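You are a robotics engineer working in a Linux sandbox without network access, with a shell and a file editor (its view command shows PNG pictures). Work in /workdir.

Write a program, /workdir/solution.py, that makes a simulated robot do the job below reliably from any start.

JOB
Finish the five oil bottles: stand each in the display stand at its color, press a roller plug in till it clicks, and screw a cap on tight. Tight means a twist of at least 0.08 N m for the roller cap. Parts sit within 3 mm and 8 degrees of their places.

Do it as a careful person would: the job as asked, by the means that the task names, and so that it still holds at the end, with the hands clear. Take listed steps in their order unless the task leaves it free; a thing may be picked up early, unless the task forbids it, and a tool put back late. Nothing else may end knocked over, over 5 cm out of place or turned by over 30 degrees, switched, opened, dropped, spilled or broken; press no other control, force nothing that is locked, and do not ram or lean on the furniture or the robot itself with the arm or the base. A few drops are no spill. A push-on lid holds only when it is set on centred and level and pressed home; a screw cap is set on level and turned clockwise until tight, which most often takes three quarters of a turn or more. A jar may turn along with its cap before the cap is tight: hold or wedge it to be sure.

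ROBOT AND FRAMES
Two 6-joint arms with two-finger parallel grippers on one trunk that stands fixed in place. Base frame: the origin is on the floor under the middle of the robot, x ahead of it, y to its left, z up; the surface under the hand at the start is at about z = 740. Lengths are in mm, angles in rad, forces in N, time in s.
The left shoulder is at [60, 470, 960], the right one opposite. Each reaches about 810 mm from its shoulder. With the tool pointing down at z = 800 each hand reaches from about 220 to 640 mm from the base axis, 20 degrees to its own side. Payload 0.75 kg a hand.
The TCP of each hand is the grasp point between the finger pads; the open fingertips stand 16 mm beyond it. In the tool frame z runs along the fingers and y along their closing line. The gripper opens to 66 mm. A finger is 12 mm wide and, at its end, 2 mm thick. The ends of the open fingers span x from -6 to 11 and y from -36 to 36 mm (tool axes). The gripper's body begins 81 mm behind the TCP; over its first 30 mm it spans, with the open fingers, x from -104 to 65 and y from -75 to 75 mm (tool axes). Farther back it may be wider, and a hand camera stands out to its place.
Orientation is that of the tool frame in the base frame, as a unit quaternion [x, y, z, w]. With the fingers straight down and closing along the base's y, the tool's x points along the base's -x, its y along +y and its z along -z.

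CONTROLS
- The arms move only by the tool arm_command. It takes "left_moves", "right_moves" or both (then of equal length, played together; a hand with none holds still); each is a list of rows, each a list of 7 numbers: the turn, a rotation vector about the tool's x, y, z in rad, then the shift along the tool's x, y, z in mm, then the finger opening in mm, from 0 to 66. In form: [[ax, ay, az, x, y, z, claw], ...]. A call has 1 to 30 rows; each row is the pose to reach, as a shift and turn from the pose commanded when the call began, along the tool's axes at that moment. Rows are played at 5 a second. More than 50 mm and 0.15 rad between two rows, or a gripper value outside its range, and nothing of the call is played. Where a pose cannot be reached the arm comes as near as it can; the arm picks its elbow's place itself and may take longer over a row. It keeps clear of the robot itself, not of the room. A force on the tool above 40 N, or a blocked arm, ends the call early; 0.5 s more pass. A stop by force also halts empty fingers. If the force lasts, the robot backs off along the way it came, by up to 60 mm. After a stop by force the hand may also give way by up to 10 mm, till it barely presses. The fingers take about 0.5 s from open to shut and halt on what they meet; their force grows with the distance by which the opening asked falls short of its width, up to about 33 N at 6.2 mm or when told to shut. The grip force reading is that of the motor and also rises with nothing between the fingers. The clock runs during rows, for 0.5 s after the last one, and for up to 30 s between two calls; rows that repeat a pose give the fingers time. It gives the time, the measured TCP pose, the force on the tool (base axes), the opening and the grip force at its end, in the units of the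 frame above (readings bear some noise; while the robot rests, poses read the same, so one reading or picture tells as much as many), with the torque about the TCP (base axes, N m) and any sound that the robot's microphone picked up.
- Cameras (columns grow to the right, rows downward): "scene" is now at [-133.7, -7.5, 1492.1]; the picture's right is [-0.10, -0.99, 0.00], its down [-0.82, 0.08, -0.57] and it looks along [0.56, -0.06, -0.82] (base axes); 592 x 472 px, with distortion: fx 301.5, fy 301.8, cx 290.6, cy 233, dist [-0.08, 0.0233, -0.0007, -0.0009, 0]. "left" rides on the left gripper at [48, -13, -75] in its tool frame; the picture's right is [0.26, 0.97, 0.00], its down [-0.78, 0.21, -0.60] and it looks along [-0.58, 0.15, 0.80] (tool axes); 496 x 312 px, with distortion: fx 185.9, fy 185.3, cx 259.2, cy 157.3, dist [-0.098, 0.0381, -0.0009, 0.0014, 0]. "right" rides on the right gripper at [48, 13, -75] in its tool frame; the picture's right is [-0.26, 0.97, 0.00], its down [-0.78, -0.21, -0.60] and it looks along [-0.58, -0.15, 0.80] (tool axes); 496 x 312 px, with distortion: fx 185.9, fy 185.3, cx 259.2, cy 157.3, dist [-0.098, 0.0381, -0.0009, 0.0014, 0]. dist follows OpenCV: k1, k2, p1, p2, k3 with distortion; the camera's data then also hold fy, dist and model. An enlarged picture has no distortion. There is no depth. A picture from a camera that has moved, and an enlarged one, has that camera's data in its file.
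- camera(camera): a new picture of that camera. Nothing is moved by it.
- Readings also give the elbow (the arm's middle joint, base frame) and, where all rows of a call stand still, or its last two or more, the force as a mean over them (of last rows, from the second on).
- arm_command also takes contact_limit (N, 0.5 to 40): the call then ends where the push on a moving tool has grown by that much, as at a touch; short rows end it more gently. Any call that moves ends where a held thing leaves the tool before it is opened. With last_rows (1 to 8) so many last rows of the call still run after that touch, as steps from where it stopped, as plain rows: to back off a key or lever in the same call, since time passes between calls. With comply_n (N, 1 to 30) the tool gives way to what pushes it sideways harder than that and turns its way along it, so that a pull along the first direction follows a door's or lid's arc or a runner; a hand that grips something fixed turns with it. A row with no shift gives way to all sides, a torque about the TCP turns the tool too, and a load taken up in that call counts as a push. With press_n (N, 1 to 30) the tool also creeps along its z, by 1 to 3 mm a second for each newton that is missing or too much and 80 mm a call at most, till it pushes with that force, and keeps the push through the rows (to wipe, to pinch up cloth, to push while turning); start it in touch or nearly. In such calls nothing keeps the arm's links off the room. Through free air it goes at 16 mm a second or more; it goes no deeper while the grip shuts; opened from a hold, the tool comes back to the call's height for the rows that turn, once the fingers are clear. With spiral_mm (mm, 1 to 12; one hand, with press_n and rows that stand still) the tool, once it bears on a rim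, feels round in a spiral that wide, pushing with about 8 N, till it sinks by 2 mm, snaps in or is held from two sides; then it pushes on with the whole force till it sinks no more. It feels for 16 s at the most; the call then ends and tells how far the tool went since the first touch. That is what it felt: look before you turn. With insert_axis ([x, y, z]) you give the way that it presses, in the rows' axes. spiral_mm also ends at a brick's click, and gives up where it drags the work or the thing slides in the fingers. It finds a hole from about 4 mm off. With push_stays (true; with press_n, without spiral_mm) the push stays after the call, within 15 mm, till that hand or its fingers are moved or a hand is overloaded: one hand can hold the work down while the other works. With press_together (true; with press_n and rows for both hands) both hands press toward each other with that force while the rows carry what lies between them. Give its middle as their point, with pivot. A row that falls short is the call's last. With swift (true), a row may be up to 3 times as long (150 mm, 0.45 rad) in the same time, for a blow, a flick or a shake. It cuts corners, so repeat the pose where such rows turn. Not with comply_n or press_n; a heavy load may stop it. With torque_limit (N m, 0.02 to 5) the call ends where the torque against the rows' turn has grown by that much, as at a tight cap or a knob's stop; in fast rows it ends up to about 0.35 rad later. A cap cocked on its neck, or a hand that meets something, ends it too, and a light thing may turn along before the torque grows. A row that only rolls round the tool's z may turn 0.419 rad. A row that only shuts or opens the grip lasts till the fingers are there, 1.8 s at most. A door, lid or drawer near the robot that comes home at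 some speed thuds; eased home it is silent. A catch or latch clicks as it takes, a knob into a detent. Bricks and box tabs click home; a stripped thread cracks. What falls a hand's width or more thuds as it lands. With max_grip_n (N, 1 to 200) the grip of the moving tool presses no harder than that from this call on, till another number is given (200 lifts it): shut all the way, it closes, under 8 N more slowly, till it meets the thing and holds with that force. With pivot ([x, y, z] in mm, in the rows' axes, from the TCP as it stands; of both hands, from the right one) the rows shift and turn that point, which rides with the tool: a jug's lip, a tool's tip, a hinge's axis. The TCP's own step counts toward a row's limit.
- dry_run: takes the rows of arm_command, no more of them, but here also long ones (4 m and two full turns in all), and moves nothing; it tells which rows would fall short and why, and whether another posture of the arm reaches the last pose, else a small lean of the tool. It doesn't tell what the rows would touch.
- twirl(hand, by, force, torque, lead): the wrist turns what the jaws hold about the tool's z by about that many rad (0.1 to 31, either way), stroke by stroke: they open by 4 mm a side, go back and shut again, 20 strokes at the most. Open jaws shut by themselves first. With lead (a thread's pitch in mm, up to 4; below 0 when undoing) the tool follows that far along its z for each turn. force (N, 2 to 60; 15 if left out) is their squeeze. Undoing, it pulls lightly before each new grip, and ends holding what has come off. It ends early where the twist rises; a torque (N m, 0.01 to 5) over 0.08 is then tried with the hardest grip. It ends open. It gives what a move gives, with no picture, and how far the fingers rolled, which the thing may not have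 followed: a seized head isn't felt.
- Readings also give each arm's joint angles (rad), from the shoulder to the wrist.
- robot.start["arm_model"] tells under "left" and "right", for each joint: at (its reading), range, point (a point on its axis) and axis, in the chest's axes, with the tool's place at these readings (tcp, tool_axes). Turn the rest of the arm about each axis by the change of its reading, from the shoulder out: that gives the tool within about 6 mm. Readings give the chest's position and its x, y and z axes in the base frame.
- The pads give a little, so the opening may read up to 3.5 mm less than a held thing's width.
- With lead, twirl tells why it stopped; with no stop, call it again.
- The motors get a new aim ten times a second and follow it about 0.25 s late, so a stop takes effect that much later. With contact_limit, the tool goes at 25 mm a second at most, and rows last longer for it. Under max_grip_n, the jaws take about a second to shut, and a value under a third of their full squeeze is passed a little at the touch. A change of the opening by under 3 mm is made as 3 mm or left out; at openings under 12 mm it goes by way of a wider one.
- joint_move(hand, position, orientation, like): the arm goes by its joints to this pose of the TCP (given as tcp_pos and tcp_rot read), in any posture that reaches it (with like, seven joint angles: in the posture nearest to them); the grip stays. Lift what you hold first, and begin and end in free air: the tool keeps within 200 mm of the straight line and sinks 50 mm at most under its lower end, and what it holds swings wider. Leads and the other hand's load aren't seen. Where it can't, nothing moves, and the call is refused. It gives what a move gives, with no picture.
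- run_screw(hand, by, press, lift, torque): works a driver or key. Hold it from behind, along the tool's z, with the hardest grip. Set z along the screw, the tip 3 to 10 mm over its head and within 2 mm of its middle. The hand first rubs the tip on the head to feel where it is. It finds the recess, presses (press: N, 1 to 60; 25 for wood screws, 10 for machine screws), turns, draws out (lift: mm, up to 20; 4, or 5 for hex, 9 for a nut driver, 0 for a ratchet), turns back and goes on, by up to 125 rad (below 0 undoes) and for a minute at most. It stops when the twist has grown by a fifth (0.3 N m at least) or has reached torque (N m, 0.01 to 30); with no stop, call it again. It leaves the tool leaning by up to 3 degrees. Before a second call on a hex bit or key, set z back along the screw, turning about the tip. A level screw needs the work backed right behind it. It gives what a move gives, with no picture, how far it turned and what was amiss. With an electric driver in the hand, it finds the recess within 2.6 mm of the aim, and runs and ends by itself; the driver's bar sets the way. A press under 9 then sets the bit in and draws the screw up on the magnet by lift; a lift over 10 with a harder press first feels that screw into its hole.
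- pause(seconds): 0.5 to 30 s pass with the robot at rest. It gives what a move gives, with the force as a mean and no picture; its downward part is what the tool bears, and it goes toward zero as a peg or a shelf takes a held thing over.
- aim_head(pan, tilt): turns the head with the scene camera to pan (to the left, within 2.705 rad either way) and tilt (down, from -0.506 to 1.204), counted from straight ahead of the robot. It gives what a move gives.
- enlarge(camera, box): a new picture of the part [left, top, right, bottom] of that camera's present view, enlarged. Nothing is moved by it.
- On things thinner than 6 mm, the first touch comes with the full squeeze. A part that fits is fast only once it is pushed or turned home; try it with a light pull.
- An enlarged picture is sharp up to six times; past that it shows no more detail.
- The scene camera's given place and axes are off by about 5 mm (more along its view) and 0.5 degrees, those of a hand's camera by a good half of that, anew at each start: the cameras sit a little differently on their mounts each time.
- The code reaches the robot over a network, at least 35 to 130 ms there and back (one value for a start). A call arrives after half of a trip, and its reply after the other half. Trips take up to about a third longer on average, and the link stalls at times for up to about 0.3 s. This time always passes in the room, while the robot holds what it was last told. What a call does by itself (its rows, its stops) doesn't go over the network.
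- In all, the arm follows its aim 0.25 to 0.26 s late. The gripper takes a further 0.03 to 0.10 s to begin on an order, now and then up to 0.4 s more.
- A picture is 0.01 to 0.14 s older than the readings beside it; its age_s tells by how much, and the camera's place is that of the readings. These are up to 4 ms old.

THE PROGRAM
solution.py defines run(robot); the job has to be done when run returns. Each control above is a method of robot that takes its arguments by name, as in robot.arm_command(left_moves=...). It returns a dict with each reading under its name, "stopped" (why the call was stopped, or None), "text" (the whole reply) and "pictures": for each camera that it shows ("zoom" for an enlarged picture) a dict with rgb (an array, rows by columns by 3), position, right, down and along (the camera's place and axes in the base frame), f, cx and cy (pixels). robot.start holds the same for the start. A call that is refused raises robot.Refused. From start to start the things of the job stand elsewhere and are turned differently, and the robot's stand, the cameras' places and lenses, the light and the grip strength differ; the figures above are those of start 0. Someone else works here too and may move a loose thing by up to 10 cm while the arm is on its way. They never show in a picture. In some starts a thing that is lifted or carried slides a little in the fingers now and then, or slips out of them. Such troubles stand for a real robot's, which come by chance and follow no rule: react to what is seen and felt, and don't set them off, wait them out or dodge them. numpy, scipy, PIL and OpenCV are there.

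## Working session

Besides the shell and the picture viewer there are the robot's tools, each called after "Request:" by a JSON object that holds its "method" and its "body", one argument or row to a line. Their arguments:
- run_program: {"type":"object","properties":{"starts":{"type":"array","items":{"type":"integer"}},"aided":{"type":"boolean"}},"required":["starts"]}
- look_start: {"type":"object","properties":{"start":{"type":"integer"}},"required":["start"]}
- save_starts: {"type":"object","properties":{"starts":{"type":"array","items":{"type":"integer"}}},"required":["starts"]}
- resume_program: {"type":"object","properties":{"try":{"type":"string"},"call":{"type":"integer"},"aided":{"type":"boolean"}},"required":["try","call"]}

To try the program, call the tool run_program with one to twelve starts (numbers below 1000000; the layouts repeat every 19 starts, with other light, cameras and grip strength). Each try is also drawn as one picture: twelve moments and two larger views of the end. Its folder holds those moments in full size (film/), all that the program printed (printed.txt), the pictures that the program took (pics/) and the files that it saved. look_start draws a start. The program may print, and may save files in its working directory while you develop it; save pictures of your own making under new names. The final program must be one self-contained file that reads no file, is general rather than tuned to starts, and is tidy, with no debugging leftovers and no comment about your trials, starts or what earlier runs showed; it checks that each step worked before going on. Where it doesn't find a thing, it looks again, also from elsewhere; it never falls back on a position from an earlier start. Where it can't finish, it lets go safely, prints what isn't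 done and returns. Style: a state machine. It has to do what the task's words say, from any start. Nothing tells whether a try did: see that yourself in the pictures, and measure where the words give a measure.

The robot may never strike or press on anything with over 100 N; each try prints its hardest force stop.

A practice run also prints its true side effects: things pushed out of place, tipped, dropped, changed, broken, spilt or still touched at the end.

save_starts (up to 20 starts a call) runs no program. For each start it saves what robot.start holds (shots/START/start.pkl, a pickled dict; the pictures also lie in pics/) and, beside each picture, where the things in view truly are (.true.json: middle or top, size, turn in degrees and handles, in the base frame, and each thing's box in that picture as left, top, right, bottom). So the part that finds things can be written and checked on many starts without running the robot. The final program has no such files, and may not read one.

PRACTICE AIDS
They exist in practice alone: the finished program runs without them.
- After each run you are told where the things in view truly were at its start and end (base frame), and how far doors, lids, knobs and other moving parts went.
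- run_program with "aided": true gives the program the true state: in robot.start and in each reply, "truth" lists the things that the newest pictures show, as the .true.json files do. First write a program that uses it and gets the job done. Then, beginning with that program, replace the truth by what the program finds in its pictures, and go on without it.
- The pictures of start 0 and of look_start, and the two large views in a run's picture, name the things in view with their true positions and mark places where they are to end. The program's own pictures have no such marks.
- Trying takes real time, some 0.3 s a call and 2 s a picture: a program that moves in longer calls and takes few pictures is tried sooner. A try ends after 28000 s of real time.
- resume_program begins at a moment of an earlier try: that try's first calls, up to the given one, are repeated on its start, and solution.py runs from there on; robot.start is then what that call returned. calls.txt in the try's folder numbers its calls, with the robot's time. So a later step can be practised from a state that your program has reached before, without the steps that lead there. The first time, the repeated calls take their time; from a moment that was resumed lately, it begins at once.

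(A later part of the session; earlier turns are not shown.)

View /workdir/runs/003_start1/film.png

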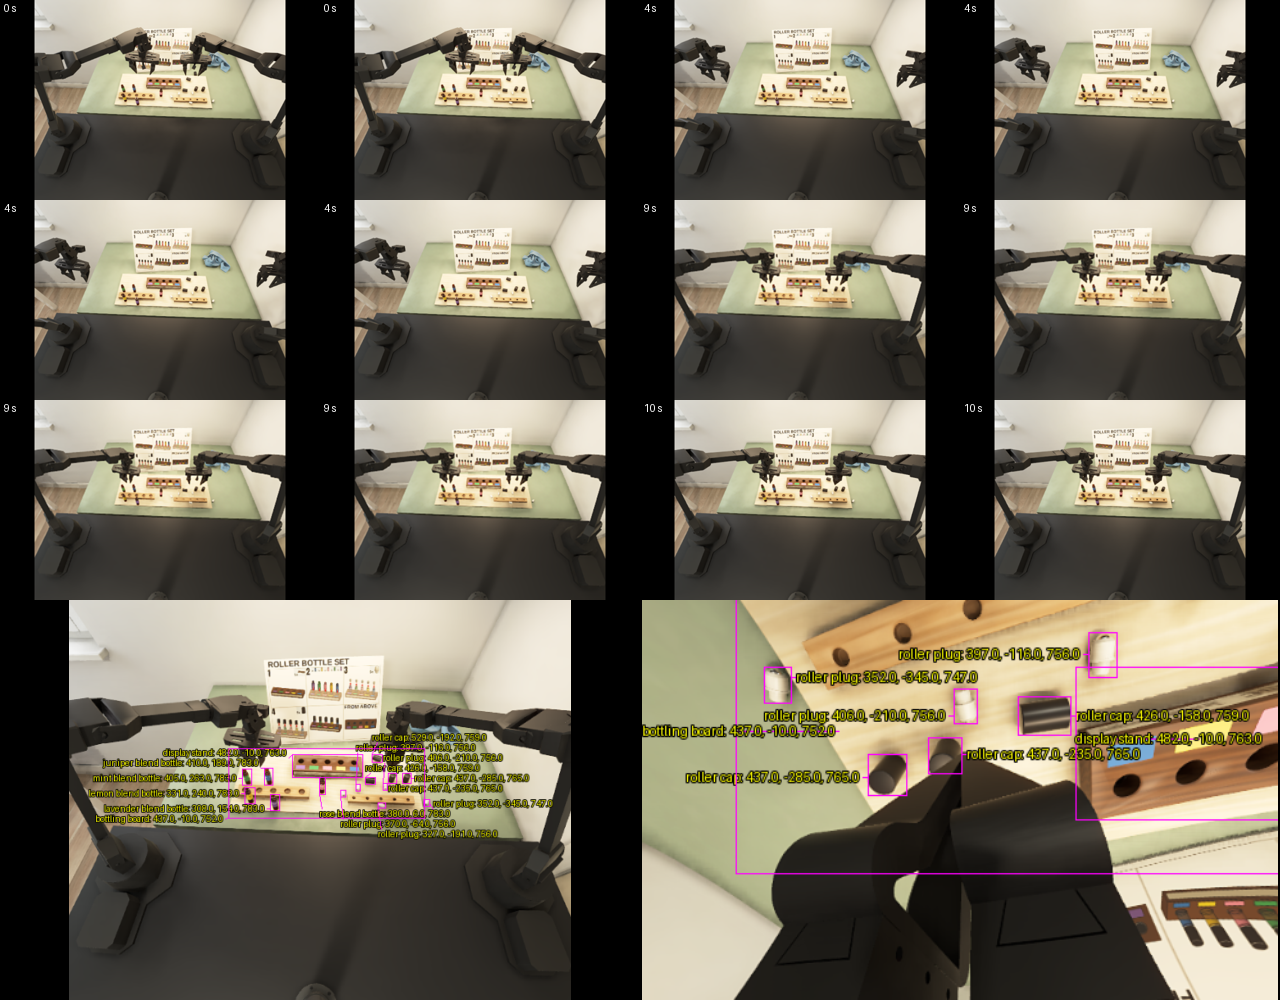

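```bash
cd /workdir; cat > mont.py <<'E'
import sys,cv2,numpy as np
def mont(files,out,cols=2,scale=1.0):
    ims=[cv2.imread(f) if isinstance(f,str) else f for f in files]
    ims=[cv2.resize(i,None,fx=scale,fy=scale,interpolation=cv2.INTER_CUBIC if scale>1 else cv2.INTER_AREA) for i in ims]
    h=max(i.shape[0] for i in ims); w=max(i.shape[1] for i in ims)
    rows=(len(ims)+cols-1)//cols
    M=np.zeros((rows*h,cols*w,3),np.uint8)
    for k,i in enumerate(ims):
        i=i.copy()
        if isinstance(files[k],str): cv2.putText(i,files[k].split('/')[-1][:-4],(3,12),0,0.4,(0,255,255),1)
        M[k//cols*h:k//cols*h+i.shape[0],k%cols*w:k%cols*w+i.shape[1]]=i
    cv2.imwrite(out,M)
if __name__=='__main__':
    mont(sys.argv[4:],sys.argv[1],int(sys.argv[2]),float(sys.argv[3]))
E
cd runs/003_start1/pics; python3 /workdir/mont.py /tmp/m.png 2 1.3 004_zoom.png 005_zoom.png 006_zoom.png 007_zoom.png;  python3 /workdir/mont.py /tmp/m2.png 2 1.5 010_right.png 011_zoom.png 013_left.png 014_zoom.png
```

```text
(no output)
```

View /tmp/m.png

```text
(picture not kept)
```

View /tmp/m2.png

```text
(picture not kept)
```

View /workdir/runs/003_start1/pics/008_zoom.png

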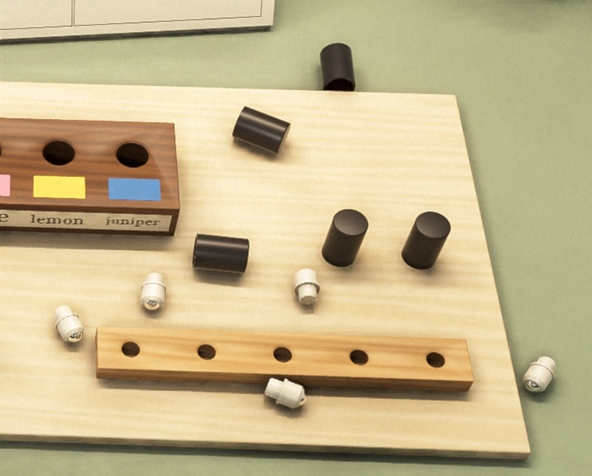

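```bash
mkdir -p /workdir/dev; cd /workdir; cat > dev/log.py <<'E'
import pickle, time
class Logged:
    def __init__(self, robot):
        self._r=robot; self.start=robot.start; self.Refused=robot.Refused; self.n=0
        self._f=open('log.pkl','wb'); self._put('start',{},robot.start)
    def _put(self,name,kw,r):
        d={k:v for k,v in r.items() if k!='pictures'}
        d['pictures']={c:{k:v for k,v in p.items() if k!='rgb'} for c,p in r.get('pictures',{}).items()}
        pickle.dump((self.n,name,kw,d),self._f); self._f.flush()
    def note(self,tag,**kw):
        pickle.dump((self.n,'note:'+tag,kw,{}),self._f); self._f.flush()
    def __getattr__(self,name):
        def call(**kw):
            self.n+=1
            try: r=getattr(self._r,name)(**kw)
            except self.Refused as e:
                self._put(name,kw,{'refused':str(e)}); raise
            self._put(name,kw,r); return r
        return call
E
cat > dev/e1.py <<'E'
import numpy as np
from scipy.spatial.transform import Rotation as Rot
def ori(az,tilt,roll=0):
    return Rot.from_euler('z',az,degrees=True)*Rot.from_euler('y',-tilt,degrees=True)*Rot.from_quat([0,1,0,0])*Rot.from_euler('z',roll,degrees=True)
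def extra(r):
    return ' | '.join(l for l in r['text'].split('\n') if not l.startswith(('left_','right_','chest','head','time_s')))
def run(robot):
    robot=Logged(robot)
    robot.joint_move(hand='left',position=[250,450,1000],orientation=[0,1,0,0])
    robot.joint_move(hand='right',position=[250,-550,1000],orientation=[0,1,0,0])
    for b in ([190,150,430,270],[255,165,355,225],[185,185,295,260],[320,160,430,260]):
        robot.enlarge(camera='scene',box=b)
    rng=np.random.default_rng(0)
    for hand,sg in (('right',-1),('left',1)):
        for i in range(26 if sg<0 else 14):
            p=[rng.uniform(300,500),sg*rng.uniform(20,300),rng.uniform(900,930)]
            if sg<0 and p[1]<-150: p[2]-=50
            az=np.degrees(np.arctan2(p[1]-sg*470,p[0]-60))+rng.uniform(-40,40)
            tilt=rng.uniform(0,55); roll=rng.uniform(-100,100) if tilt<20 else rng.uniform(-20,20)
            try:
                r=robot.joint_move(hand=hand,position=p,orientation=list(ori(az,tilt,roll).as_quat()))
            except robot.Refused as e:
                print('refused',e); continue
            robot.camera(camera=hand)
        robot.joint_move(hand=hand,position=[250,sg*520,1000],orientation=[0,1,0,0])
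    r=robot.joint_move(hand='right',position=[400,-200,900],orientation=[0,1,0,0])
    for d in [(0,0,0),(0,0,0),(2,0,0),(2,0,0),(2,0,0),(2,0,0),(2,0,0),(2,0,0),(-2,0,0),(-2,0,0),(-2,0,0),(-2,0,0),(-2,0,0),(-2,0,0),(0,0,2),(0,0,2),(0,0,2),(0,0,2),(0,0,-2),(0,0,-2),(0,0,-2),(0,0,-2),(0,0,-2),(0,0,-2)]:
        r=robot.arm_command(right_moves=[[0,0,0,*d,66]])
        print(d,r['time_s'],r['right_tcp_pos'],r['right_wrist_force'],r['right_joint angles'])
    r=robot.pause(seconds=5); print(r['right_tcp_pos'])
    print(robot.dry_run(right_moves=[[0,0,0,-300,0,0,66]]))
E
cat dev/log.py dev/e1.py > solution.py
```

```text
(no output)
```

Request:
{"method": "run_program", "body": {
  "starts": [1,20,3],
  "aided": true
}}

```text
start 1: the program ran to its end; ended at 114 s after 115 calls; force stops 0; side effects: none; picture: runs/004_start1/film.png
truly, at the start (base frame, mm): lavender blend bottle middle [308.0, 154.0, 783.0], turned 16.0 degrees; mint blend bottle middle [405.0, 263.0, 783.0], turned 121.0 degrees; rose blend bottle middle [380.0, 6.0, 783.0], turned -163.0 degrees; lemon blend bottle middle [331.0, 240.0, 783.0], turned -94.0 degrees; juniper blend bottle middle [410.0, 189.0, 783.0], turned 103.0 degrees; roller plug middle [370.0, -64.0, 756.0], turned -65.0 degrees; roller cap middle [426.0, -158.0, 759.0], turned -6.0 degrees; roller plug middle [397.0, -116.0, 756.0], turned -97.0 degrees; roller cap middle [437.0, -235.0, 765.0], turned 0.0 degrees; roller plug middle [327.0, -191.0, 756.0], turned -21.0 degrees; roller cap middle [437.0, -285.0, 765.0], turned 0.0 degrees; roller plug middle [406.0, -210.0, 756.0], turned 88.0 degrees; roller cap middle [529.0, -192.0, 759.0], turned -27.0 degrees; roller plug middle [352.0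, -345.0, 747.0], turned -125.0 degrees; roller cap middle [594.0, -251.0, 750.0], turned 88.0 degrees; display stand middle [482.0, -10.0, 763.0], turned -90.0 degrees
truly, at the end (base frame, mm): lavender blend bottle middle [308.0, 154.0, 783.0], turned 16.0 degrees; mint blend bottle middle [405.0, 263.0, 783.0], turned 121.0 degrees; rose blend bottle middle [380.0, 6.0, 783.0], turned -163.0 degrees; lemon blend bottle middle [331.0, 240.0, 783.0], turned -94.0 degrees; juniper blend bottle middle [410.0, 189.0, 783.0], turned 103.0 degrees; roller plug middle [370.0, -64.0, 756.0], turned -65.0 degrees; roller cap middle [426.0, -158.0, 759.0], turned -6.0 degrees; roller plug middle [397.0, -116.0, 756.0], turned -97.0 degrees; roller cap middle [437.0, -235.0, 765.0], turned 0.0 degrees; roller plug middle [327.0, -191.0, 756.0], turned -21.0 degrees; roller cap middle [437.0, -285.0, 765.0], turned 0.0 degrees; roller plug middle [406.0, -210.0, 756.0], turned 88.0 degrees; roller cap middle [529.0, -192.0, 759.0], turned -27.0 degrees; roller plug middle [352.0, -345.0, 747.0], turned -125.0 degrees; roller cap middle [594.0, -251.0, 750.0], turned 88.0 degrees; display stand middle [482.0, -10.0, 763.0], turned -90.0 degrees
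st pose from here)', 'right hand would fall short': 'row 1 (row 1: the arm is stretched; short by 117.0 mm and 0.0 rad; no clear posture reaches the last pose from here)', 'truth': [{'name': 'lavender blend bottle', 'centre': [308.0, 154.0, 783.0], 'size': [20.0, 20.0, 69.0], 'yaw': 16.0, 'tilt': 0, 'foot_top_z': [749.0, 818.0]}, {'name': 'mint blend bottle', 'centre': [405.0, 263.0, 783.0], 'size': [20.0, 20.0, 69.0], 'yaw': 121.0, 'tilt': 0, 'foot_top_z': [749.0, 818.0]}, {'name': 'rose blend bottle', 'centre': [380.0, 6.0, 783.0], 'size': [20.0, 20.0, 69.0], 'yaw': -163.0, 'tilt': 0, 'foot_top_z': [749.0, 818.0]}, {'name': 'lemon blend bottle', 'centre': [331.0, 240.0, 783.0], 'size': [20.0, 20.0, 69.0], 'yaw': -94.0, 'tilt': 0, 'foot_top_z': [749.0, 818.0]}, {'name': 'juniper blend bottle', 'centre': [410.0, 189.0, 783.0], 'size': [20.0, 20.0, 69.0], 'yaw': 103.0, 'tilt': 0, 'foot_top_z': [749.0, 818.0]}, {'name': 'roller plug', 'centre': [370.0, -64.0, 756.0], 'size': [15.0, 15.0, 23.0], 'yaw': -65.0, 'tilt': 93, 'foot_top_z': [748.0, 764.0]}, {'name': 'roller cap', 'centre': [426.0, -158.0, 759.0], 'size': [22.0, 21.0, 32.0], 'yaw': -6.0, 'tilt': 89, 'foot_top_z': [749.0, 770.0]}, {'name': 'roller plug', 'centre': [397.0, -116.0, 756.0], 'size': [15.0, 15.0, 23.0], 'yaw': -97.0, 'tilt': 93, 'foot_top_z': [748.0, 764.0]}, {'name': 'roller cap', 'centre': [437.0, -235.0, 765.0], 'size': [22.0, 21.0, 32.0], 'yaw': 0.0, 'tilt': 0, 'foot_top_z': [749.0, 781.0]}, {'name': 'roller plug', 'centre': [327.0, -191.0, 756.0], 'size': [15.0, 15.0, 23.0], 'yaw': -21.0, 'tilt': 93, 'foot_top_z': [748.0, 764.0]}, {'name': 'roller cap', 'centre': [437.0, -285.0, 765.0], 'size': [22.0, 21.0, 32.0], 'yaw': 0.0, 'tilt': 0, 'foot_top_z': [749.0, 781.0]}, {'name': 'roller plug', 'centre':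 [406.0, -210.0, 756.0], 'size': [15.0, 15.0, 23.0], 'yaw': 88.0, 'tilt': 93, 'foot_top_z': [748.0, 764.0]}, {'name': 'roller cap', 'centre': [529.0, -192.0, 759.0], 'size': [22.0, 21.0, 32.0], 'yaw': -27.0, 'tilt': 89, 'foot_top_z': [749.0, 770.0]}, {'name': 'roller plug', 'centre': [352.0, -345.0, 747.0], 'size': [15.0, 15.0, 23.0], 'yaw': -125.0, 'tilt': 93, 'foot_top_z': [739.0, 755.0]}, {'name': 'roller cap', 'centre': [594.0, -251.0, 750.0], 'size': [22.0, 21.0, 32.0], 'yaw': 88.0, 'tilt': 89, 'foot_top_z': [740.0, 761.0]}, {'name': 'display stand', 'centre': [482.0, -10.0, 763.0], 'size': [244.0, 72.0, 28.0], 'yaw': -90.0, 'tilt': 0, 'foot_top_z': [749.0, 777.0]}], 'pictures': {}}

start 20: the program ran to its end; ended at 117 s after 115 calls; force stops 0; side effects: none; picture: runs/004_start20/film.png
truly, at the start (base frame, mm): lavender blend bottle middle [308.0, 154.0, 783.0], turned 16.0 degrees; mint blend bottle middle [405.0, 263.0, 783.0], turned 121.0 degrees; rose blend bottle middle [380.0, 6.0, 783.0], turned -163.0 degrees; lemon blend bottle middle [331.0, 240.0, 783.0], turned -94.0 degrees; juniper blend bottle middle [410.0, 189.0, 783.0], turned 103.0 degrees; roller plug middle [370.0, -64.0, 756.0], turned -65.0 degrees; roller cap middle [426.0, -158.0, 759.0], turned -6.0 degrees; roller plug middle [397.0, -116.0, 756.0], turned -97.0 degrees; roller cap middle [437.0, -235.0, 765.0], turned 0.0 degrees; roller plug middle [327.0, -191.0, 756.0], turned -21.0 degrees; roller cap middle [437.0, -285.0, 765.0], turned 0.0 degrees; roller plug middle [406.0, -210.0, 756.0], turned 88.0 degrees; roller cap middle [529.0, -192.0, 759.0], turned -27.0 degrees; roller plug middle [352.0, -345.0, 747.0], turned -125.0 degrees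; roller cap middle [594.0, -251.0, 750.0], turned 88.0 degrees; bottling board middle [437.0, -10.0, 752.0], turned -90.0 degrees
truly, at the end (base frame, mm): lavender blend bottle middle [308.0, 154.0, 783.0], turned 16.0 degrees; mint blend bottle middle [405.0, 263.0, 783.0], turned 121.0 degrees; rose blend bottle middle [380.0, 6.0, 783.0], turned -163.0 degrees; lemon blend bottle middle [331.0, 240.0, 783.0], turned -94.0 degrees; juniper blend bottle middle [410.0, 189.0, 783.0], turned 103.0 degrees; roller plug middle [370.0, -64.0, 756.0], turned -65.0 degrees; roller cap middle [426.0, -158.0, 759.0], turned -6.0 degrees; roller plug middle [397.0, -116.0, 756.0], turned -97.0 degrees; roller cap middle [437.0, -235.0, 765.0], turned 0.0 degrees; roller plug middle [327.0, -191.0, 756.0], turned -21.0 degrees; roller cap middle [527.0, -308.0, 765.0], turned 1.0 degrees; roller plug middle [406.0, -210.0, 756.0], turned 88.0 degrees; roller cap middle [529.0, -192.0, 759.0], turned -27.0 degrees; roller plug middle [352.0, -345.0, 747.0], turned -125.0 degrees; roller cap middle [594.0, -251.0, 750.0], turned 88.0 degrees; display stand middle [482.0, -10.0, 763.0], turned -90.0 degrees
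st pose from here)', 'right hand would fall short': 'row 1 (row 1: the arm is stretched; short by 117.0 mm and 0.0 rad; no clear posture reaches the last pose from here)', 'truth': [{'name': 'lavender blend bottle', 'centre': [308.0, 154.0, 783.0], 'size': [20.0, 20.0, 69.0], 'yaw': 16.0, 'tilt': 0, 'foot_top_z': [749.0, 818.0]}, {'name': 'mint blend bottle', 'centre': [405.0, 263.0, 783.0], 'size': [20.0, 20.0, 69.0], 'yaw': 121.0, 'tilt': 0, 'foot_top_z': [749.0, 818.0]}, {'name': 'rose blend bottle', 'centre': [380.0, 6.0, 783.0], 'size': [20.0, 20.0, 69.0], 'yaw': -163.0, 'tilt': 0, 'foot_top_z': [749.0, 818.0]}, {'name': 'lemon blend bottle', 'centre': [331.0, 240.0, 783.0], 'size': [20.0, 20.0, 69.0], 'yaw': -94.0, 'tilt': 0, 'foot_top_z': [749.0, 818.0]}, {'name': 'juniper blend bottle', 'centre': [410.0, 189.0, 783.0], 'size': [20.0, 20.0, 69.0], 'yaw': 103.0, 'tilt': 0, 'foot_top_z': [749.0, 818.0]}, {'name': 'roller plug', 'centre': [370.0, -64.0, 756.0], 'size': [15.0, 15.0, 23.0], 'yaw': -65.0, 'tilt': 93, 'foot_top_z': [748.0, 764.0]}, {'name': 'roller cap', 'centre': [426.0, -158.0, 759.0], 'size': [22.0, 21.0, 32.0], 'yaw': -6.0, 'tilt': 89, 'foot_top_z': [749.0, 770.0]}, {'name': 'roller plug', 'centre': [397.0, -116.0, 756.0], 'size': [15.0, 15.0, 23.0], 'yaw': -97.0, 'tilt': 93, 'foot_top_z': [748.0, 764.0]}, {'name': 'roller cap', 'centre': [437.0, -235.0, 765.0], 'size': [22.0, 21.0, 32.0], 'yaw': 0.0, 'tilt': 0, 'foot_top_z': [749.0, 781.0]}, {'name': 'roller plug', 'centre': [327.0, -191.0, 756.0], 'size': [15.0, 15.0, 23.0], 'yaw': -21.0, 'tilt': 93, 'foot_top_z': [748.0, 764.0]}, {'name': 'roller cap', 'centre': [527.0, -308.0, 765.0], 'size': [22.0, 21.0, 32.0], 'yaw': 1.0, 'tilt': 0, 'foot_top_z': [749.0, 781.0]}, {'name': 'roller plug', 'centre':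 [406.0, -210.0, 756.0], 'size': [15.0, 15.0, 23.0], 'yaw': 88.0, 'tilt': 93, 'foot_top_z': [748.0, 764.0]}, {'name': 'roller cap', 'centre': [529.0, -192.0, 759.0], 'size': [22.0, 21.0, 32.0], 'yaw': -27.0, 'tilt': 89, 'foot_top_z': [749.0, 770.0]}, {'name': 'roller plug', 'centre': [352.0, -345.0, 747.0], 'size': [15.0, 15.0, 23.0], 'yaw': -125.0, 'tilt': 93, 'foot_top_z': [739.0, 755.0]}, {'name': 'roller cap', 'centre': [594.0, -251.0, 750.0], 'size': [22.0, 21.0, 32.0], 'yaw': 88.0, 'tilt': 89, 'foot_top_z': [740.0, 761.0]}, {'name': 'display stand', 'centre': [482.0, -10.0, 763.0], 'size': [244.0, 72.0, 28.0], 'yaw': -90.0, 'tilt': 0, 'foot_top_z': [749.0, 777.0]}], 'pictures': {}}

start 3: the program ran to its end; ended at 124 s after 115 calls; force stops 0; side effects: none; picture: runs/004_start3/film.png
truly, at the start (base frame, mm): lavender blend bottle middle [265.0, 96.0, 783.0], turned 128.0 degrees; mint blend bottle middle [321.0, 305.0, 774.0], turned -165.0 degrees; rose blend bottle middle [251.0, 17.0, 783.0], turned 2.0 degrees; lemon blend bottle middle [273.0, 150.0, 783.0], turned 38.0 degrees; juniper blend bottle middle [317.0, 119.0, 787.0], turned 36.0 degrees; roller plug middle [340.0, -135.0, 756.0], turned 173.0 degrees; roller cap middle [366.0, -221.0, 759.0], turned 177.0 degrees; roller plug middle [271.0, -178.0, 756.0], turned -36.0 degrees; roller cap middle [387.0, -285.0, 765.0], turned 0.0 degrees; roller plug middle [302.0, -240.0, 765.0], turned 0.0 degrees; roller cap middle [374.0, -322.0, 759.0], turned 22.0 degrees; roller cap middle [455.0, -221.0, 759.0], turned -177.0 degrees; roller plug middle [302.0, -330.0, 765.0], turned 0.0 degrees; roller cap middle [511.0, -277.0, 759.0], turned -30.0 degrees;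 display stand middle [432.0, -60.0, 763.0], turned -90.0 degrees; bottling board middle [387.0, -60.0, 752.0], turned -90.0 degrees
truly, at the end (base frame, mm): lavender blend bottle middle [265.0, 96.0, 783.0], turned 128.0 degrees; mint blend bottle middle [321.0, 305.0, 774.0], turned -165.0 degrees; rose blend bottle middle [251.0, 17.0, 783.0], turned 2.0 degrees; lemon blend bottle middle [273.0, 150.0, 783.0], turned 38.0 degrees; juniper blend bottle middle [317.0, 119.0, 787.0], turned 36.0 degrees; roller plug middle [340.0, -135.0, 756.0], turned 173.0 degrees; roller cap middle [338.0, -295.0, 759.0], turned -172.0 degrees; roller plug middle [271.0, -178.0, 756.0], turned -36.0 degrees; roller cap middle [387.0, -285.0, 765.0], turned 0.0 degrees; roller plug middle [302.0, -240.0, 765.0], turned 0.0 degrees; roller cap middle [374.0, -322.0, 759.0], turned 22.0 degrees; roller cap middle [455.0, -221.0, 759.0], turned -177.0 degrees; roller plug middle [302.0, -330.0, 765.0], turned 0.0 degrees; roller cap middle [511.0, -277.0, 759.0], turned -30.0 degrees; display stand middle [432.0, -60.0, 763.0], turned -90.0 degrees; bottling board middle [387.0, -60.0, 752.0], turned -90.0 degrees
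t pose from here)', 'right hand would fall short': 'row 1 (row 1: the arm is stretched; short by 117.0 mm and 0.0 rad; no clear posture reaches the last pose from here)', 'truth': [{'name': 'lavender blend bottle', 'centre': [265.0, 96.0, 783.0], 'size': [20.0, 20.0, 69.0], 'yaw': 128.0, 'tilt': 0, 'foot_top_z': [749.0, 818.0]}, {'name': 'mint blend bottle', 'centre': [321.0, 305.0, 774.0], 'size': [20.0, 20.0, 69.0], 'yaw': -165.0, 'tilt': 0, 'foot_top_z': [740.0, 809.0]}, {'name': 'rose blend bottle', 'centre': [251.0, 17.0, 783.0], 'size': [20.0, 20.0, 69.0], 'yaw': 2.0, 'tilt': 0, 'foot_top_z': [749.0, 818.0]}, {'name': 'lemon blend bottle', 'centre': [273.0, 150.0, 783.0], 'size': [20.0, 20.0, 69.0], 'yaw': 38.0, 'tilt': 0, 'foot_top_z': [749.0, 818.0]}, {'name': 'juniper blend bottle', 'centre': [317.0, 119.0, 787.0], 'size': [20.0, 20.0, 69.0], 'yaw': 36.0, 'tilt': 0, 'foot_top_z': [753.0, 822.0]}, {'name': 'roller plug', 'centre': [340.0, -135.0, 756.0], 'size': [15.0, 15.0, 23.0], 'yaw': 173.0, 'tilt': 93, 'foot_top_z': [748.0, 764.0]}, {'name': 'roller cap', 'centre': [338.0, -295.0, 759.0], 'size': [22.0, 21.0, 32.0], 'yaw': -172.0, 'tilt': 89, 'foot_top_z': [749.0, 770.0]}, {'name': 'roller plug', 'centre': [271.0, -178.0, 756.0], 'size': [15.0, 15.0, 23.0], 'yaw': -36.0, 'tilt': 93, 'foot_top_z': [748.0, 764.0]}, {'name': 'roller cap', 'centre': [387.0, -285.0, 765.0], 'size': [22.0, 21.0, 32.0], 'yaw': 0.0, 'tilt': 0, 'foot_top_z': [749.0, 781.0]}, {'name': 'roller plug', 'centre': [302.0, -240.0, 765.0], 'size': [15.0, 15.0, 23.0], 'yaw': 0.0, 'tilt': 0, 'foot_top_z': [753.0, 776.0]}, {'name': 'roller cap', 'centre': [374.0, -322.0, 759.0], 'size': [22.0, 21.0, 32.0], 'yaw': 22.0, 'tilt': 89, 'foot_top_z': [749.0, 770.0]}, {'name': 'roller cap', 'centre':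 [455.0, -221.0, 759.0], 'size': [22.0, 21.0, 32.0], 'yaw': -177.0, 'tilt': 89, 'foot_top_z': [749.0, 770.0]}, {'name': 'roller plug', 'centre': [302.0, -330.0, 765.0], 'size': [15.0, 15.0, 23.0], 'yaw': 0.0, 'tilt': 0, 'foot_top_z': [753.0, 776.0]}, {'name': 'roller cap', 'centre': [511.0, -277.0, 759.0], 'size': [22.0, 21.0, 32.0], 'yaw': -30.0, 'tilt': 89, 'foot_top_z': [749.0, 770.0]}, {'name': 'display stand', 'centre': [432.0, -60.0, 763.0], 'size': [244.0, 72.0, 28.0], 'yaw': -90.0, 'tilt': 0, 'foot_top_z': [749.0, 777.0]}, {'name': 'bottling board', 'centre': [387.0, -60.0, 752.0], 'size': [640.0, 280.0, 25.0], 'yaw': -90.0, 'tilt': 0, 'foot_top_z': [740.0, 765.0]}], 'pictures': {}}
```

```bash
ls /workdir/runs
```

```text
002_start1
003_start1
004_start1
004_start20
004_start3
```

```bash
cd /workdir; cut -c1-260 runs/004_start1/printed.txt; cd runs/004_start1/pics; python3 /workdir/mont.py /tmp/m.png 4 0.8 $(ls 0*_right.png | sed -n 2,17p)
```

```text
(0, 0, 0) 90.4 [396.9, -204.0, 894.5] [-10.3, -8.8, -0.7] [0.668, 0.358, 0.0, 1.646, 0.002, 1.159, 0.665]
(0, 0, 0) 91.2 [397.0, -203.8, 894.6] [-8.5, -7.2, 0.3] [0.668, 0.358, 0.0, 1.646, 0.002, 1.159, 0.665]
(2, 0, 0) 92.0 [396.3, -202.7, 894.6] [-2.0, -1.0, 1.7] [0.672, 0.358, 0.0, 1.644, 0.002, 1.159, 0.668]
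(2, 0, 0) 92.7 [395.5, -201.2, 894.7] [4.7, 3.4, 2.5] [0.675, 0.358, 0.0, 1.644, 0.002, 1.155, 0.672]
(2, 0, 0) 93.5 [394.2, -201.1, 893.4] [5.9, 4.0, 2.4] [0.677, 0.358, 0.0, 1.649, 0.002, 1.152, 0.674]
(2, 0, 0) 94.2 [391.4, -202.1, 890.2] [8.0, 5.4, 2.1] [0.679, 0.358, 0.0, 1.662, 0.002, 1.148, 0.677]
(2, 0, 0) 95.0 [389.3, -202.4, 888.5] [8.7, 6.6, 0.9] [0.682, 0.358, 0.0, 1.669, 0.002, 1.147, 0.679]
(2, 0, 0) 95.7 [387.6, -202.2, 887.1] [7.7, 5.7, 0.0] [0.686, 0.358, 0.0, 1.674, 0.002, 1.143, 0.682]
(-2, 0, 0) 96.5 [387.4, -202.1, 887.1] [3.1, 2.5, -1.9] [0.686, 0.358, 0.0, 1.674, 0.002, 1.143, 0.682]
(-2, 0, 0) 97.2 [387.5, -202.3, 887.2] [-3.1, -1.4, -3.6] [0.686, 0.358, 0.0, 1.674, 0.002, 1.143, 0.682]
(-2, 0, 0) 98.0 [388.9, -202.6, 888.3] [-6.3, -5.5, -3.9] [0.682, 0.358, 0.0, 1.67, 0.002, 1.147, 0.681]
(-2, 0, 0) 98.8 [391.2, -201.8, 890.7] [-8.4, -6.1, -2.9] [0.681, 0.358, 0.0, 1.66, 0.002, 1.15, 0.679]
(-2, 0, 0) 99.5 [393.5, -201.5, 892.7] [-9.9, -7.2, -1.8] [0.677, 0.358, 0.0, 1.653, 0.002, 1.15, 0.675]
(-2, 0, 0) 100.3 [395.8, -201.7, 894.5] [-10.9, -7.3, -1.8] [0.674, 0.358, 0.0, 1.646, 0.002, 1.154, 0.672]
(0, 0, 2) 101.0 [396.1, -201.7, 893.6] [-7.1, -4.0, 0.3] [0.674, 0.361, 0.0, 1.646, 0.002, 1.154, 0.672]
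(0, 0, 2) 102.0 [396.8, -201.2, 892.3] [-4.2, -2.6, 2.9] [0.674, 0.363, 0.0, 1.644, 0.002, 1.148, 0.672]
(0, 0, 2) 102.7 [397.9, -200.8, 891.4] [-2.2, -2.2, 3.8] [0.672, 0.365, 0.0, 1.644, 0.002, 1.143, 0.672]
(0, 0, 2) 103.5 [398.5, -200.3, 890.5] [0.1, 0.2, 4.7] [0.672, 0.368, 0.0, 1.644, 0.002, 1.138, 0.672]
(0, 0, -2) 104.2 [398.5, -200.4, 890.3] [-3.3, -1.9, 0.2] [0.672, 0.368, 0.0, 1.646, 0.002, 1.138, 0.67]
(0, 0, -2) 105.0 [398.0, -200.8, 890.3] [-0.5, -0.3, 0.1] [0.672, 0.368, 0.0, 1.646, 0.002, 1.141, 0.67]
(0, 0, -2) 105.8 [397.0, -201.7, 890.3] [-4.7, -3.5, -2.0] [0.672, 0.368, 0.0, 1.646, 0.002, 1.148, 0.67]
(0, 0, -2) 106.5 [396.3, -202.2, 890.7] [-5.9, -4.4, -3.1] [0.672, 0.368, 0.0, 1.644, 0.002, 1.154, 0.67]
(0, 0, -2) 107.3 [395.6, -203.0, 890.9] [-6.5, -5.0, -3.2] [0.672, 0.368, 0.0, 1.644, 0.002, 1.159, 0.67]
(0, 0, -2) 108.0 [395.7, -202.9, 891.4] [-6.6, -5.0, -3.7] [0.672, 0.368, 0.0, 1.641, 0.002, 1.164, 0.67]
[396.7, -202.5, 892.9]
{'stopped': None, 'text': 'right hand would fall short: row 1 (row 1: the arm is stretched; short by 117.0 mm and 0.0 rad; no clear posture reaches the last pose from here)', 'right hand would fall short': 'row 1 (row 1: the arm is stretched; short by 117.0 mm
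```

View /tmp/m.png

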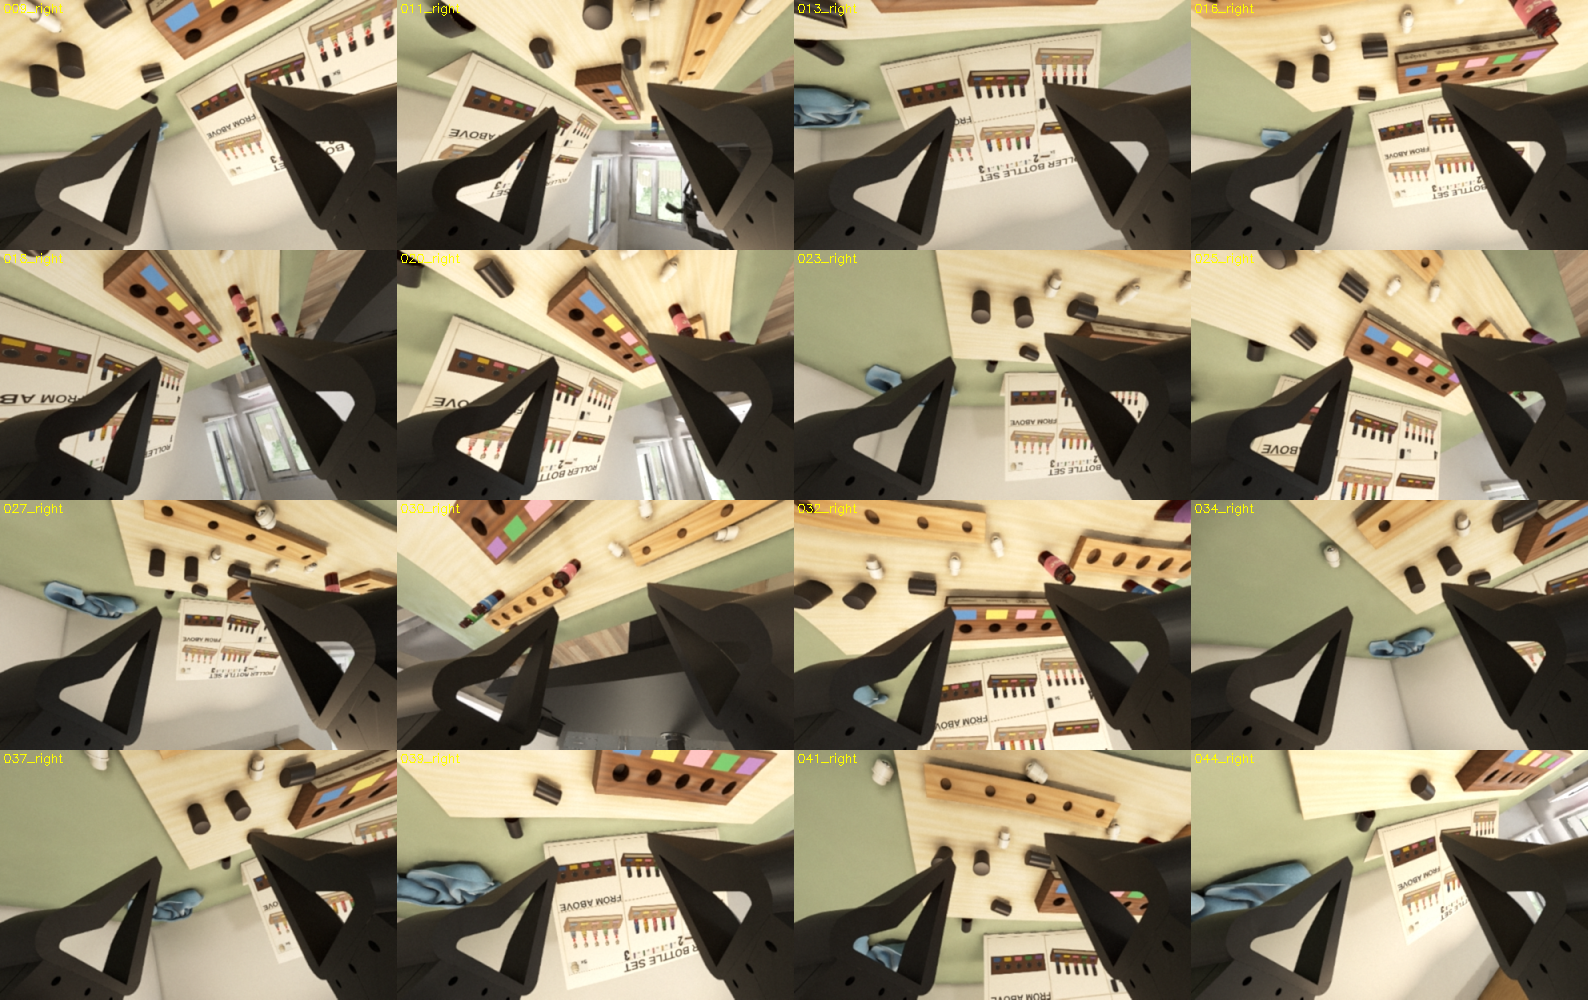

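```bash
cd /workdir; cat > dev/lib0.py <<'E'
import numpy as np, cv2, pickle, json, glob, os
from scipy.spatial.transform import Rotation as Rot
from scipy.ndimage import map_coordinates
def T_(R=None,p=None):
    T=np.eye(4)
    if R is not None: T[:3,:3]=R
    if p is not None: T[:3,3]=p
    return T
def exp6(v): return T_(Rot.from_rotvec(v[:3]).as_matrix(),v[3:6])
def log6(T): return np.r_[Rot.from_matrix(T[:3,:3]).as_rotvec(),T[:3,3]]
inv=np.linalg.inv
def loadlog(d):
    out=[]
    f=open(glob.glob(d+'/**/log.pkl',recursive=True)[0],'rb')
    while True:
        try: out.append(pickle.load(f))
        except EOFError: return out
def loadpic(d,n,c):
    p=json.load(open(f'{d}/pics/{n:03d}_{c}.json')); p['rgb']=cv2.imread(f'{d}/pics/{n:03d}_{c}.png')[:,:,::-1].copy(); return p
class View:
    def __init__(s,p):
        s.rgb=p['rgb']; s.h,s.w=s.rgb.shape[:2]
        s.f=np.array([p['f'],p.get('fy',p['f'])]); s.c=np.array([p['cx'],p['cy']]); s.dist=p.get('dist')
        R=np.array([p['right'],p['down'],p['along']]).T; u,_,vt=np.linalg.svd(R)
        s.T0=T_(u@vt,p['position']); s.T=s.T0.copy()
        s.img=s.rgb.astype(np.float32)
    def projc(s,Q):
        z=np.maximum(Q[...,2],1e-3); x=Q[...,0]/z; y=Q[...,1]/z
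        if s.dist is not None:
            k1,k2,p1,p2,k3=s.dist; r2=np.minimum(x*x+y*y,9); g=1+r2*(k1+r2*(k2+r2*k3))
            x,y=x*g+2*p1*x*y+p2*(r2+2*x*x),y*g+p1*(r2+2*y*y)+2*p2*x*y
        return np.stack([x,y],-1)*s.f+s.c
    def proj(s,P,T=None):
        T=s.T if T is None else T
        return s.projc((np.asarray(P,float)-T[:3,3])@T[:3,:3])
    def back(s,uv,z):
        d=np.r_[(np.array(uv)-s.c)/s.f,1]; d=s.T[:3,:3]@d; o=s.T[:3,3]; return o+d*(z-o[2])/d[2]
E
cat > /tmp/a.py <<'E'
import sys; sys.path.insert(0,'/workdir/dev')
from lib0 import *
np.set_printoptions(precision=1,suppress=True)
d='/workdir/runs/003_start1'
v=View(loadpic(d,6,'zoom'))
B=np.array([437,-10,0])
for n,uv in dict(c1=(79,837),c2=(692,854),c3=(700,994),c4=(64,973),h1=(144,892),h1l=(118,892),h3=(383,899),h5=(622,906),p1a=(98,929),p1b=(180,966)).items():
    print(n,v.back((uv[0]/1.3,(uv[1]-619)/1.3),777)-B)
v=View(loadpic(d,7,'zoom'))
for n,uv in dict(c1=(813,889),c2=(1453,911),c3=(1446,1003),c4=(791,982),h5=(1383,956),h5l=(1354,956),h3=(1124,946)).items():
    print(n,v.back(((uv[0]-770)/1.3,(uv[1]-619)/1.3),765)-B)
v=View(loadpic(d,8,'zoom'))
for n,uv in dict(c1=(97,328),c2=(467,339),c3=(473,380),c4=(97,368),h1=(130.5,349),h1l=(121.5,349),h5=(435,359.5)).items():
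    print(n,v.back(uv,761)-B)
print(v.back((457,95),749)-B,v.back((530,452),749)-B)
E
python3 /tmp/a.py; ls runs/004_start1
```

```text
c1 [ 75.1 117.5 777. ]
c2 [  76.1 -127.1  777. ]
c3 [   5.  -126.3  777. ]
c4 [  5.2 117.2 777. ]
h1 [ 47.3  89.4 777. ]
h1l [ 46.9  99.7 777. ]
h3 [ 47.6  -4.6 777. ]
h5 [ 47.8 -98.2 777. ]
p1a [ 27.7 106.  777. ]
p1b [ 10.5  72.9 777. ]
c1 [-54.  295.6 765. ]
c2 [-54.2  54.  765. ]
c3 [-95.6  54.3 765. ]
c4 [-96.3 295.2 765. ]
h5 [-75.7  78.8 765. ]
h5l [-76.2  89.5 765. ]
h3 [-75.2 175.1 765. ]
c1 [-76.  -74.6 761. ]
c2 [ -74.9 -296.1  761. ]
c3 [-103.9 -294.8  761. ]
c4 [-104.6  -73.9  761. ]
h1 [-90.4 -94.2 761. ]
h1l [-90.6 -88.8 761. ]
h5 [ -90.4 -274.7  761. ]
[ 135.  -327.3  749. ] [-144.4 -324.7  749. ]
calls.txt
film
film.png
log.pkl
pics
printed.txt
solution.py
```

```bash
cd /workdir; cat > dev/track0.py <<'E'
from lib0 import *
G0=dict(bx=140,by=320,sx=45,sy=0,shx=36,shy=122,sz=777,hx=53,hp=47,hr=10.5,px=24,phx=8.5,phy=16.5,
        rx=-70,ry=179,rhx=21,rhy=120.5,rz=765,rp=48,rr=10.8,qx=-85,qy=-180,qhx=14.5,qhy=110.5,qz=761,qp=45,qr=5.5)
def model(g):
    P=[];D=[];K=[]
    def seg(a,b,step,k,n):
        a=np.array(a,float);b=np.array(b,float)
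        t=(np.arange(n)+.5)/n
        P.append(a+t[:,None]*(b-a)); D.append(np.tile((b-a)/np.linalg.norm(b-a),(n,1))); K.extend([k]*n)
    def rect(x,y,hx,hy,z,k,nx,ny):
        c=[(x-hx,y-hy,z),(x+hx,y-hy,z),(x+hx,y+hy,z),(x-hx,y+hy,z)]
        for i in range(4): seg(c[i],c[(i+1)%4],0,k,ny if i%2 else nx)
    def circ(x,y,r,z,k,n):
        a=np.arange(n)*2*np.pi/n
        P.append(np.c_[x+r*np.cos(a),y+r*np.sin(a),z+0*a]); D.append(np.c_[-np.sin(a),np.cos(a),0*a]); K.extend([k]*n)
    rect(0,0,g['bx'],g['by'],749,0,40,90)
    rect(g['sx'],g['sy'],g['shx'],g['shy'],g['sz'],1,12,40)
    rect(g['rx'],g['ry'],g['rhx'],g['rhy'],g['rz'],2,7,40)
    rect(g['qx'],g['qy'],g['qhx'],g['qhy'],g['qz'],3,5,36)
    for i in range(-2,3):
        circ(g['hx'],g['sy']+i*g['hp'],g['hr'],g['sz'],4,16)
        rect(g['px'],g['sy']+i*g['hp'],g['phx'],g['phy'],g['sz'],5,3,6)
        circ(g['rx'],g['ry']+i*g['rp'],g['rr'],g['rz'],6,16)
        circ(g['qx'],g['qy']+i*g['qp'],g['qr'],g['qz'],7,12)
    return np.vstack(P),np.vstack(D),np.array(K)
def sample(img,uv):
    uv=uv.astype(np.float32)
    return cv2.remap(img,uv[...,0],uv[...,1],cv2.INTER_CUBIC,borderMode=cv2.BORDER_REPLICATE)
def fingermask(v):
    g=cv2.blur(v.img,(3,3)); m=((g.max(2)<70)&(g.max(2)-g.min(2)<22)).astype(np.uint8)
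    m=cv2.morphologyEx(m,cv2.MORPH_OPEN,np.ones((5,5),np.uint8))
    return cv2.dilate(m,np.ones((5,5),np.uint8))
def visible(v,P,D,K,T):
    Q=(P-T[:3,3])@T[:3,:3]; uv=v.projc(Q); t=v.proj(P+D*.2,T)-uv
    ln=np.linalg.norm(t,axis=1)+1e-9; n=np.c_[t[:,1],-t[:,0]]/ln[:,None]
    ok=(Q[:,2]>15)&(uv[:,0]>3)&(uv[:,0]<v.w-4)&(uv[:,1]>3)&(uv[:,1]<v.h-4)
    out=np.c_[D[:,1],-D[:,0],0*K]
    facing=((T[:3,3]-P)*out).sum(1)>0
    ok&=~(facing&(K<=3)&(K>=0))
    if v.mask is not None:
        i=np.clip(uv.round().astype(int),0,[v.w-1,v.h-1]); ok&=v.mask[i[:,1],i[:,0]]==0
    return ok,uv,n
def coarse(v,P,D,K,T,rng=7,step=.7):
    ok,uv,n=visible(v,P,D,K,T)
    L=np.log(cv2.GaussianBlur(v.img,(0,0),1.5)+25)
    gx=cv2.Sobel(L,-1,1,0)/8; gy=cv2.Sobel(L,-1,0,1)/8
    a=(gx*gx).sum(2);b=(gy*gy).sum(2);c=(gx*gy).sum(2); s=a+b+.012**2
    C=(a-b)/s; S=2*c/s
    if v.mask is not None: C[v.mask>0]=0; S[v.mask>0]=0
    C[[0,-1]]=0;C[:,[0,-1]]=0;S[[0,-1]]=0;S[:,[0,-1]]=0
    ax=np.radians(np.arange(-rng,rng+.01,step)); rv=np.stack(np.meshgrid(ax,ax,ax[::2]),-1).reshape(-1,3)
    Rm=Rot.from_rotvec(rv).as_matrix().astype(np.float32)
    piv=np.array([0,0,v.piv],np.float32)
    Q=((P[ok]-T[:3,3])@T[:3,:3]).astype(np.float32)
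    u=v.projc((Q-piv)@Rm+piv); i=np.clip(u.round().astype(int),0,[v.w-1,v.h-1])
    n=n[ok]; sc=(C[i[...,1],i[...,0]]*(n[:,0]**2-n[:,1]**2)+S[i[...,1],i[...,0]]*2*n[:,0]*n[:,1]).sum(1)
    res=[]
    for _ in range(5):
        j=sc.argmax(); res.append(T@T_(None,piv)@T_(Rot.from_rotvec(rv[j]).as_matrix())@T_(None,-piv)); sc[np.linalg.norm(rv-rv[j],axis=1)<np.radians(2.5)]=-1e9
    return res
def edges(v,P,D,K,T,w):
    ok,uv,n=visible(v,P,D,K,T); idx=np.where(ok)[0]; uv=uv[ok]; n=n[ok]
    if len(idx)<5: return idx[:0],uv[:0],n[:0],0
    s=np.arange(-w-1,w+1.01,.5)
    prof=sample(v.img,uv[:,None]+s[None,:,None]*n[:,None])
    g=np.linalg.norm(prof[:,2:]-prof[:,:-2],axis=2); s=s[1:-1]
    pk=(g[:,1:-1]>=g[:,2:])&(g[:,1:-1]>g[:,:-2])
    sc=np.where(pk,g[:,1:-1],0)*np.exp(-.5*(s[1:-1]/w)**2)
    j=sc.argmax(1)+1; r=np.arange(len(j)); a,b,c=g[r,j-1],g[r,j],g[r,j+1]
    off=s[j]+.25*(a-c)/np.minimum(a-2*b+c,-1e-6)
    good=sc.max(1)>9
    return idx[good],(uv+off[:,None]*n)[good],n[good],len(idx)
def refine(v,P,D,K,T,ws=(7,5,3,2,2)):
    Tp=T.copy(); W=np.diag([1/.06**2]*3+[1/10**2]*3)
    for w in ws:
        idx,e,n,tot=edges(v,P,D,K,T,w)
        if len(idx)<10: return T,0,0,None,None
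        for it in range(4):
            f=lambda T:((v.proj(P[idx],T)-e)*n).sum(1)
            r=f(T); J=np.stack([(f(T@exp6(np.eye(6)[k]*h))-r)/h for k,h in enumerate([1e-4]*3+[.01]*3)],1)
            sg=w/6; wt=1/(1+(r/sg)**2)**(1 if it<2 else 2)/sg**2
            H=J.T@(J*wt[:,None])/5+W
            T=T@exp6(-np.linalg.solve(H,J.T@(wt*r)/5+W@log6(inv(Tp)@T)))
    r=f(T); inl=abs(r)<.6
    return T,inl.sum(),tot,(idx,e,n,r),inv(H)
def locate(v,P,D,K,T=None,rng=7):
    T=v.T if T is None else T
    return max((refine(v,P,D,K,t) for t in coarse(v,P,D,K,T,rng)),key=lambda x:x[1])
def draw(v,P,D,K,T,sc=2):
    im=cv2.resize(v.rgb[:,:,::-1],None,fx=sc,fy=sc,interpolation=cv2.INTER_CUBIC)
    ok,uv,n=visible(v,P,D,K,T)
    for u in uv[ok]: cv2.circle(im,tuple(((u+.5)*sc-.5).round().astype(int)),1,(255,0,0),-1)
    return im
E
cat > /tmp/a.py <<'E'
import sys; sys.path.insert(0,'/workdir/dev'); sys.path.insert(0,'/workdir')
from track0 import *
from mont import mont
np.set_printoptions(precision=1,suppress=True,linewidth=200)
res={}
for d,B in (('004_start1',(437,-10,0)),('004_start20',(437,-10,0)),('004_start3',(387,-60,0))):
    P,D,K=model(G0); P=P+B
    L=loadlog('/workdir/runs/'+d); ims=[]
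    for hand in ('right','left'):
        vs=[(n,r,View(loadpic('/workdir/runs/'+d,n,hand))) for n,name,kw,r in L if name=='camera' and kw['camera']==hand]
        mask=(np.mean([fingermask(v) for _,_,v in vs],0)>.6).astype(np.uint8)
        for n,r,v in vs:
            v.mask=mask; v.piv=60
            T,inl,tot,e,C=locate(v,P,D,K)
            Tt=T_(Rot.from_quat(r[hand+'_tcp_rot']).as_matrix(),r[hand+'_tcp_pos'])
            Tt2=T@inv(v.T0)@Tt
            if d=='004_start1': print(n,hand,inl,tot,np.degrees(log6(inv(Tt)@Tt2)[:3]),np.degrees(log6(Tt2@inv(Tt))[:3]),Tt2[:3,3]-Tt[:3,3],np.array(r[hand+'_joint angles']))
            res[d,hand,n]=dict(T=T,T0=v.T0,inl=inl,tot=tot,e=e,C=C,r=r,B=B,mask=mask)
            ims.append(draw(v,P,D,K,T,1))
    if d=='004_start1': mont(ims[:12],'/tmp/m.png',3)
pickle.dump(res,open('/tmp/loc.pkl','wb'))
E
time python3 /tmp/a.py
```

```text
Traceback (most recent call last):
  File "/tmp/a.py", line 10, in <module>
    vs=[(n,r,View(loadpic('/workdir/runs/'+d,n,hand))) for n,name,kw,r in L if name=='camera' and kw['camera']==hand]
                  ~~~~~~~^^^^^^^^^^^^^^^^^^^^^^^^^^^
  File "/workdir/dev/lib0.py", line 19, in loadpic
    p=json.load(open(f'{d}/pics/{n:03d}_{c}.json')); p['rgb']=cv2.imread(f'{d}/pics/{n:03d}_{c}.png')[:,:,::-1].copy(); return p
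                ~~~~^^^^^^^^^^^^^^^^^^^^^^^^^^^^^^
FileNotFoundError: [Errno 2] No such file or directory: '/workdir/runs/004_start1/pics/008_right.json'

real	0m0.378s
user	0m0.494s
sys	0m0.046s
```

```bash
cd /workdir; head -20 runs/004_start1/calls.txt; ls runs/004_start1/pics/*.png | head -12; wc -l runs/004_start1/calls.txt; python3 -c "
import sys; sys.path.insert(0,'dev')
from lib0 import *
for n,name,kw,r in loadlog('runs/004_start1')[:16]: print(n,name,r.get('time_s'),[l for l in r['text'].split('\n') if not l.startswith(('left_','right_','chest','head','time_s'))])"
```

```text
1 2.0 s joint_move
2 4.0 s joint_move
3 4.1 s enlarge
4 4.1 s enlarge
5 4.2 s enlarge
6 4.2 s enlarge
7 6.7 s joint_move
8 6.7 s camera
9 8.9 s joint_move
10 8.9 s camera
11 11.0 s joint_move
12 11.0 s camera
13 12.4 s joint_move
14 12.4 s camera
15 15.2 s joint_move
16 15.2 s camera
17 16.4 s joint_move
18 16.4 s camera
19 18.1 s joint_move
20 18.2 s camera
runs/004_start1/pics/000_left.png
runs/004_start1/pics/000_right.png
runs/004_start1/pics/000_scene.png
runs/004_start1/pics/003_zoom.png
runs/004_start1/pics/004_zoom.png
runs/004_start1/pics/005_zoom.png
runs/004_start1/pics/006_zoom.png
runs/004_start1/pics/009_right.png
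runs/004_start1/pics/011_right.png
runs/004_start1/pics/013_right.png
runs/004_start1/pics/016_right.png
runs/004_start1/pics/018_right.png
115 runs/004_start1/calls.txt
0 start 0.0 []
1 joint_move 2.0 []
2 joint_move 4.0 []
3 enlarge None ['2.42 times; it has an f, cx and cy of its own']
4 enlarge None ['5.88 times; it has an f, cx and cy of its own']
5 enlarge None ['5.33 times; it has an f, cx and cy of its own']
6 enlarge None ['4.67 times; it has an f, cx and cy of its own']
7 joint_move 6.7 []
8 camera None ['taken']
9 joint_move 8.9 []
10 camera None ['taken']
11 joint_move 11.0 []
12 camera None ['taken']
13 joint_move 12.4 []
14 camera None ['taken']
15 joint_move 15.2 []
```

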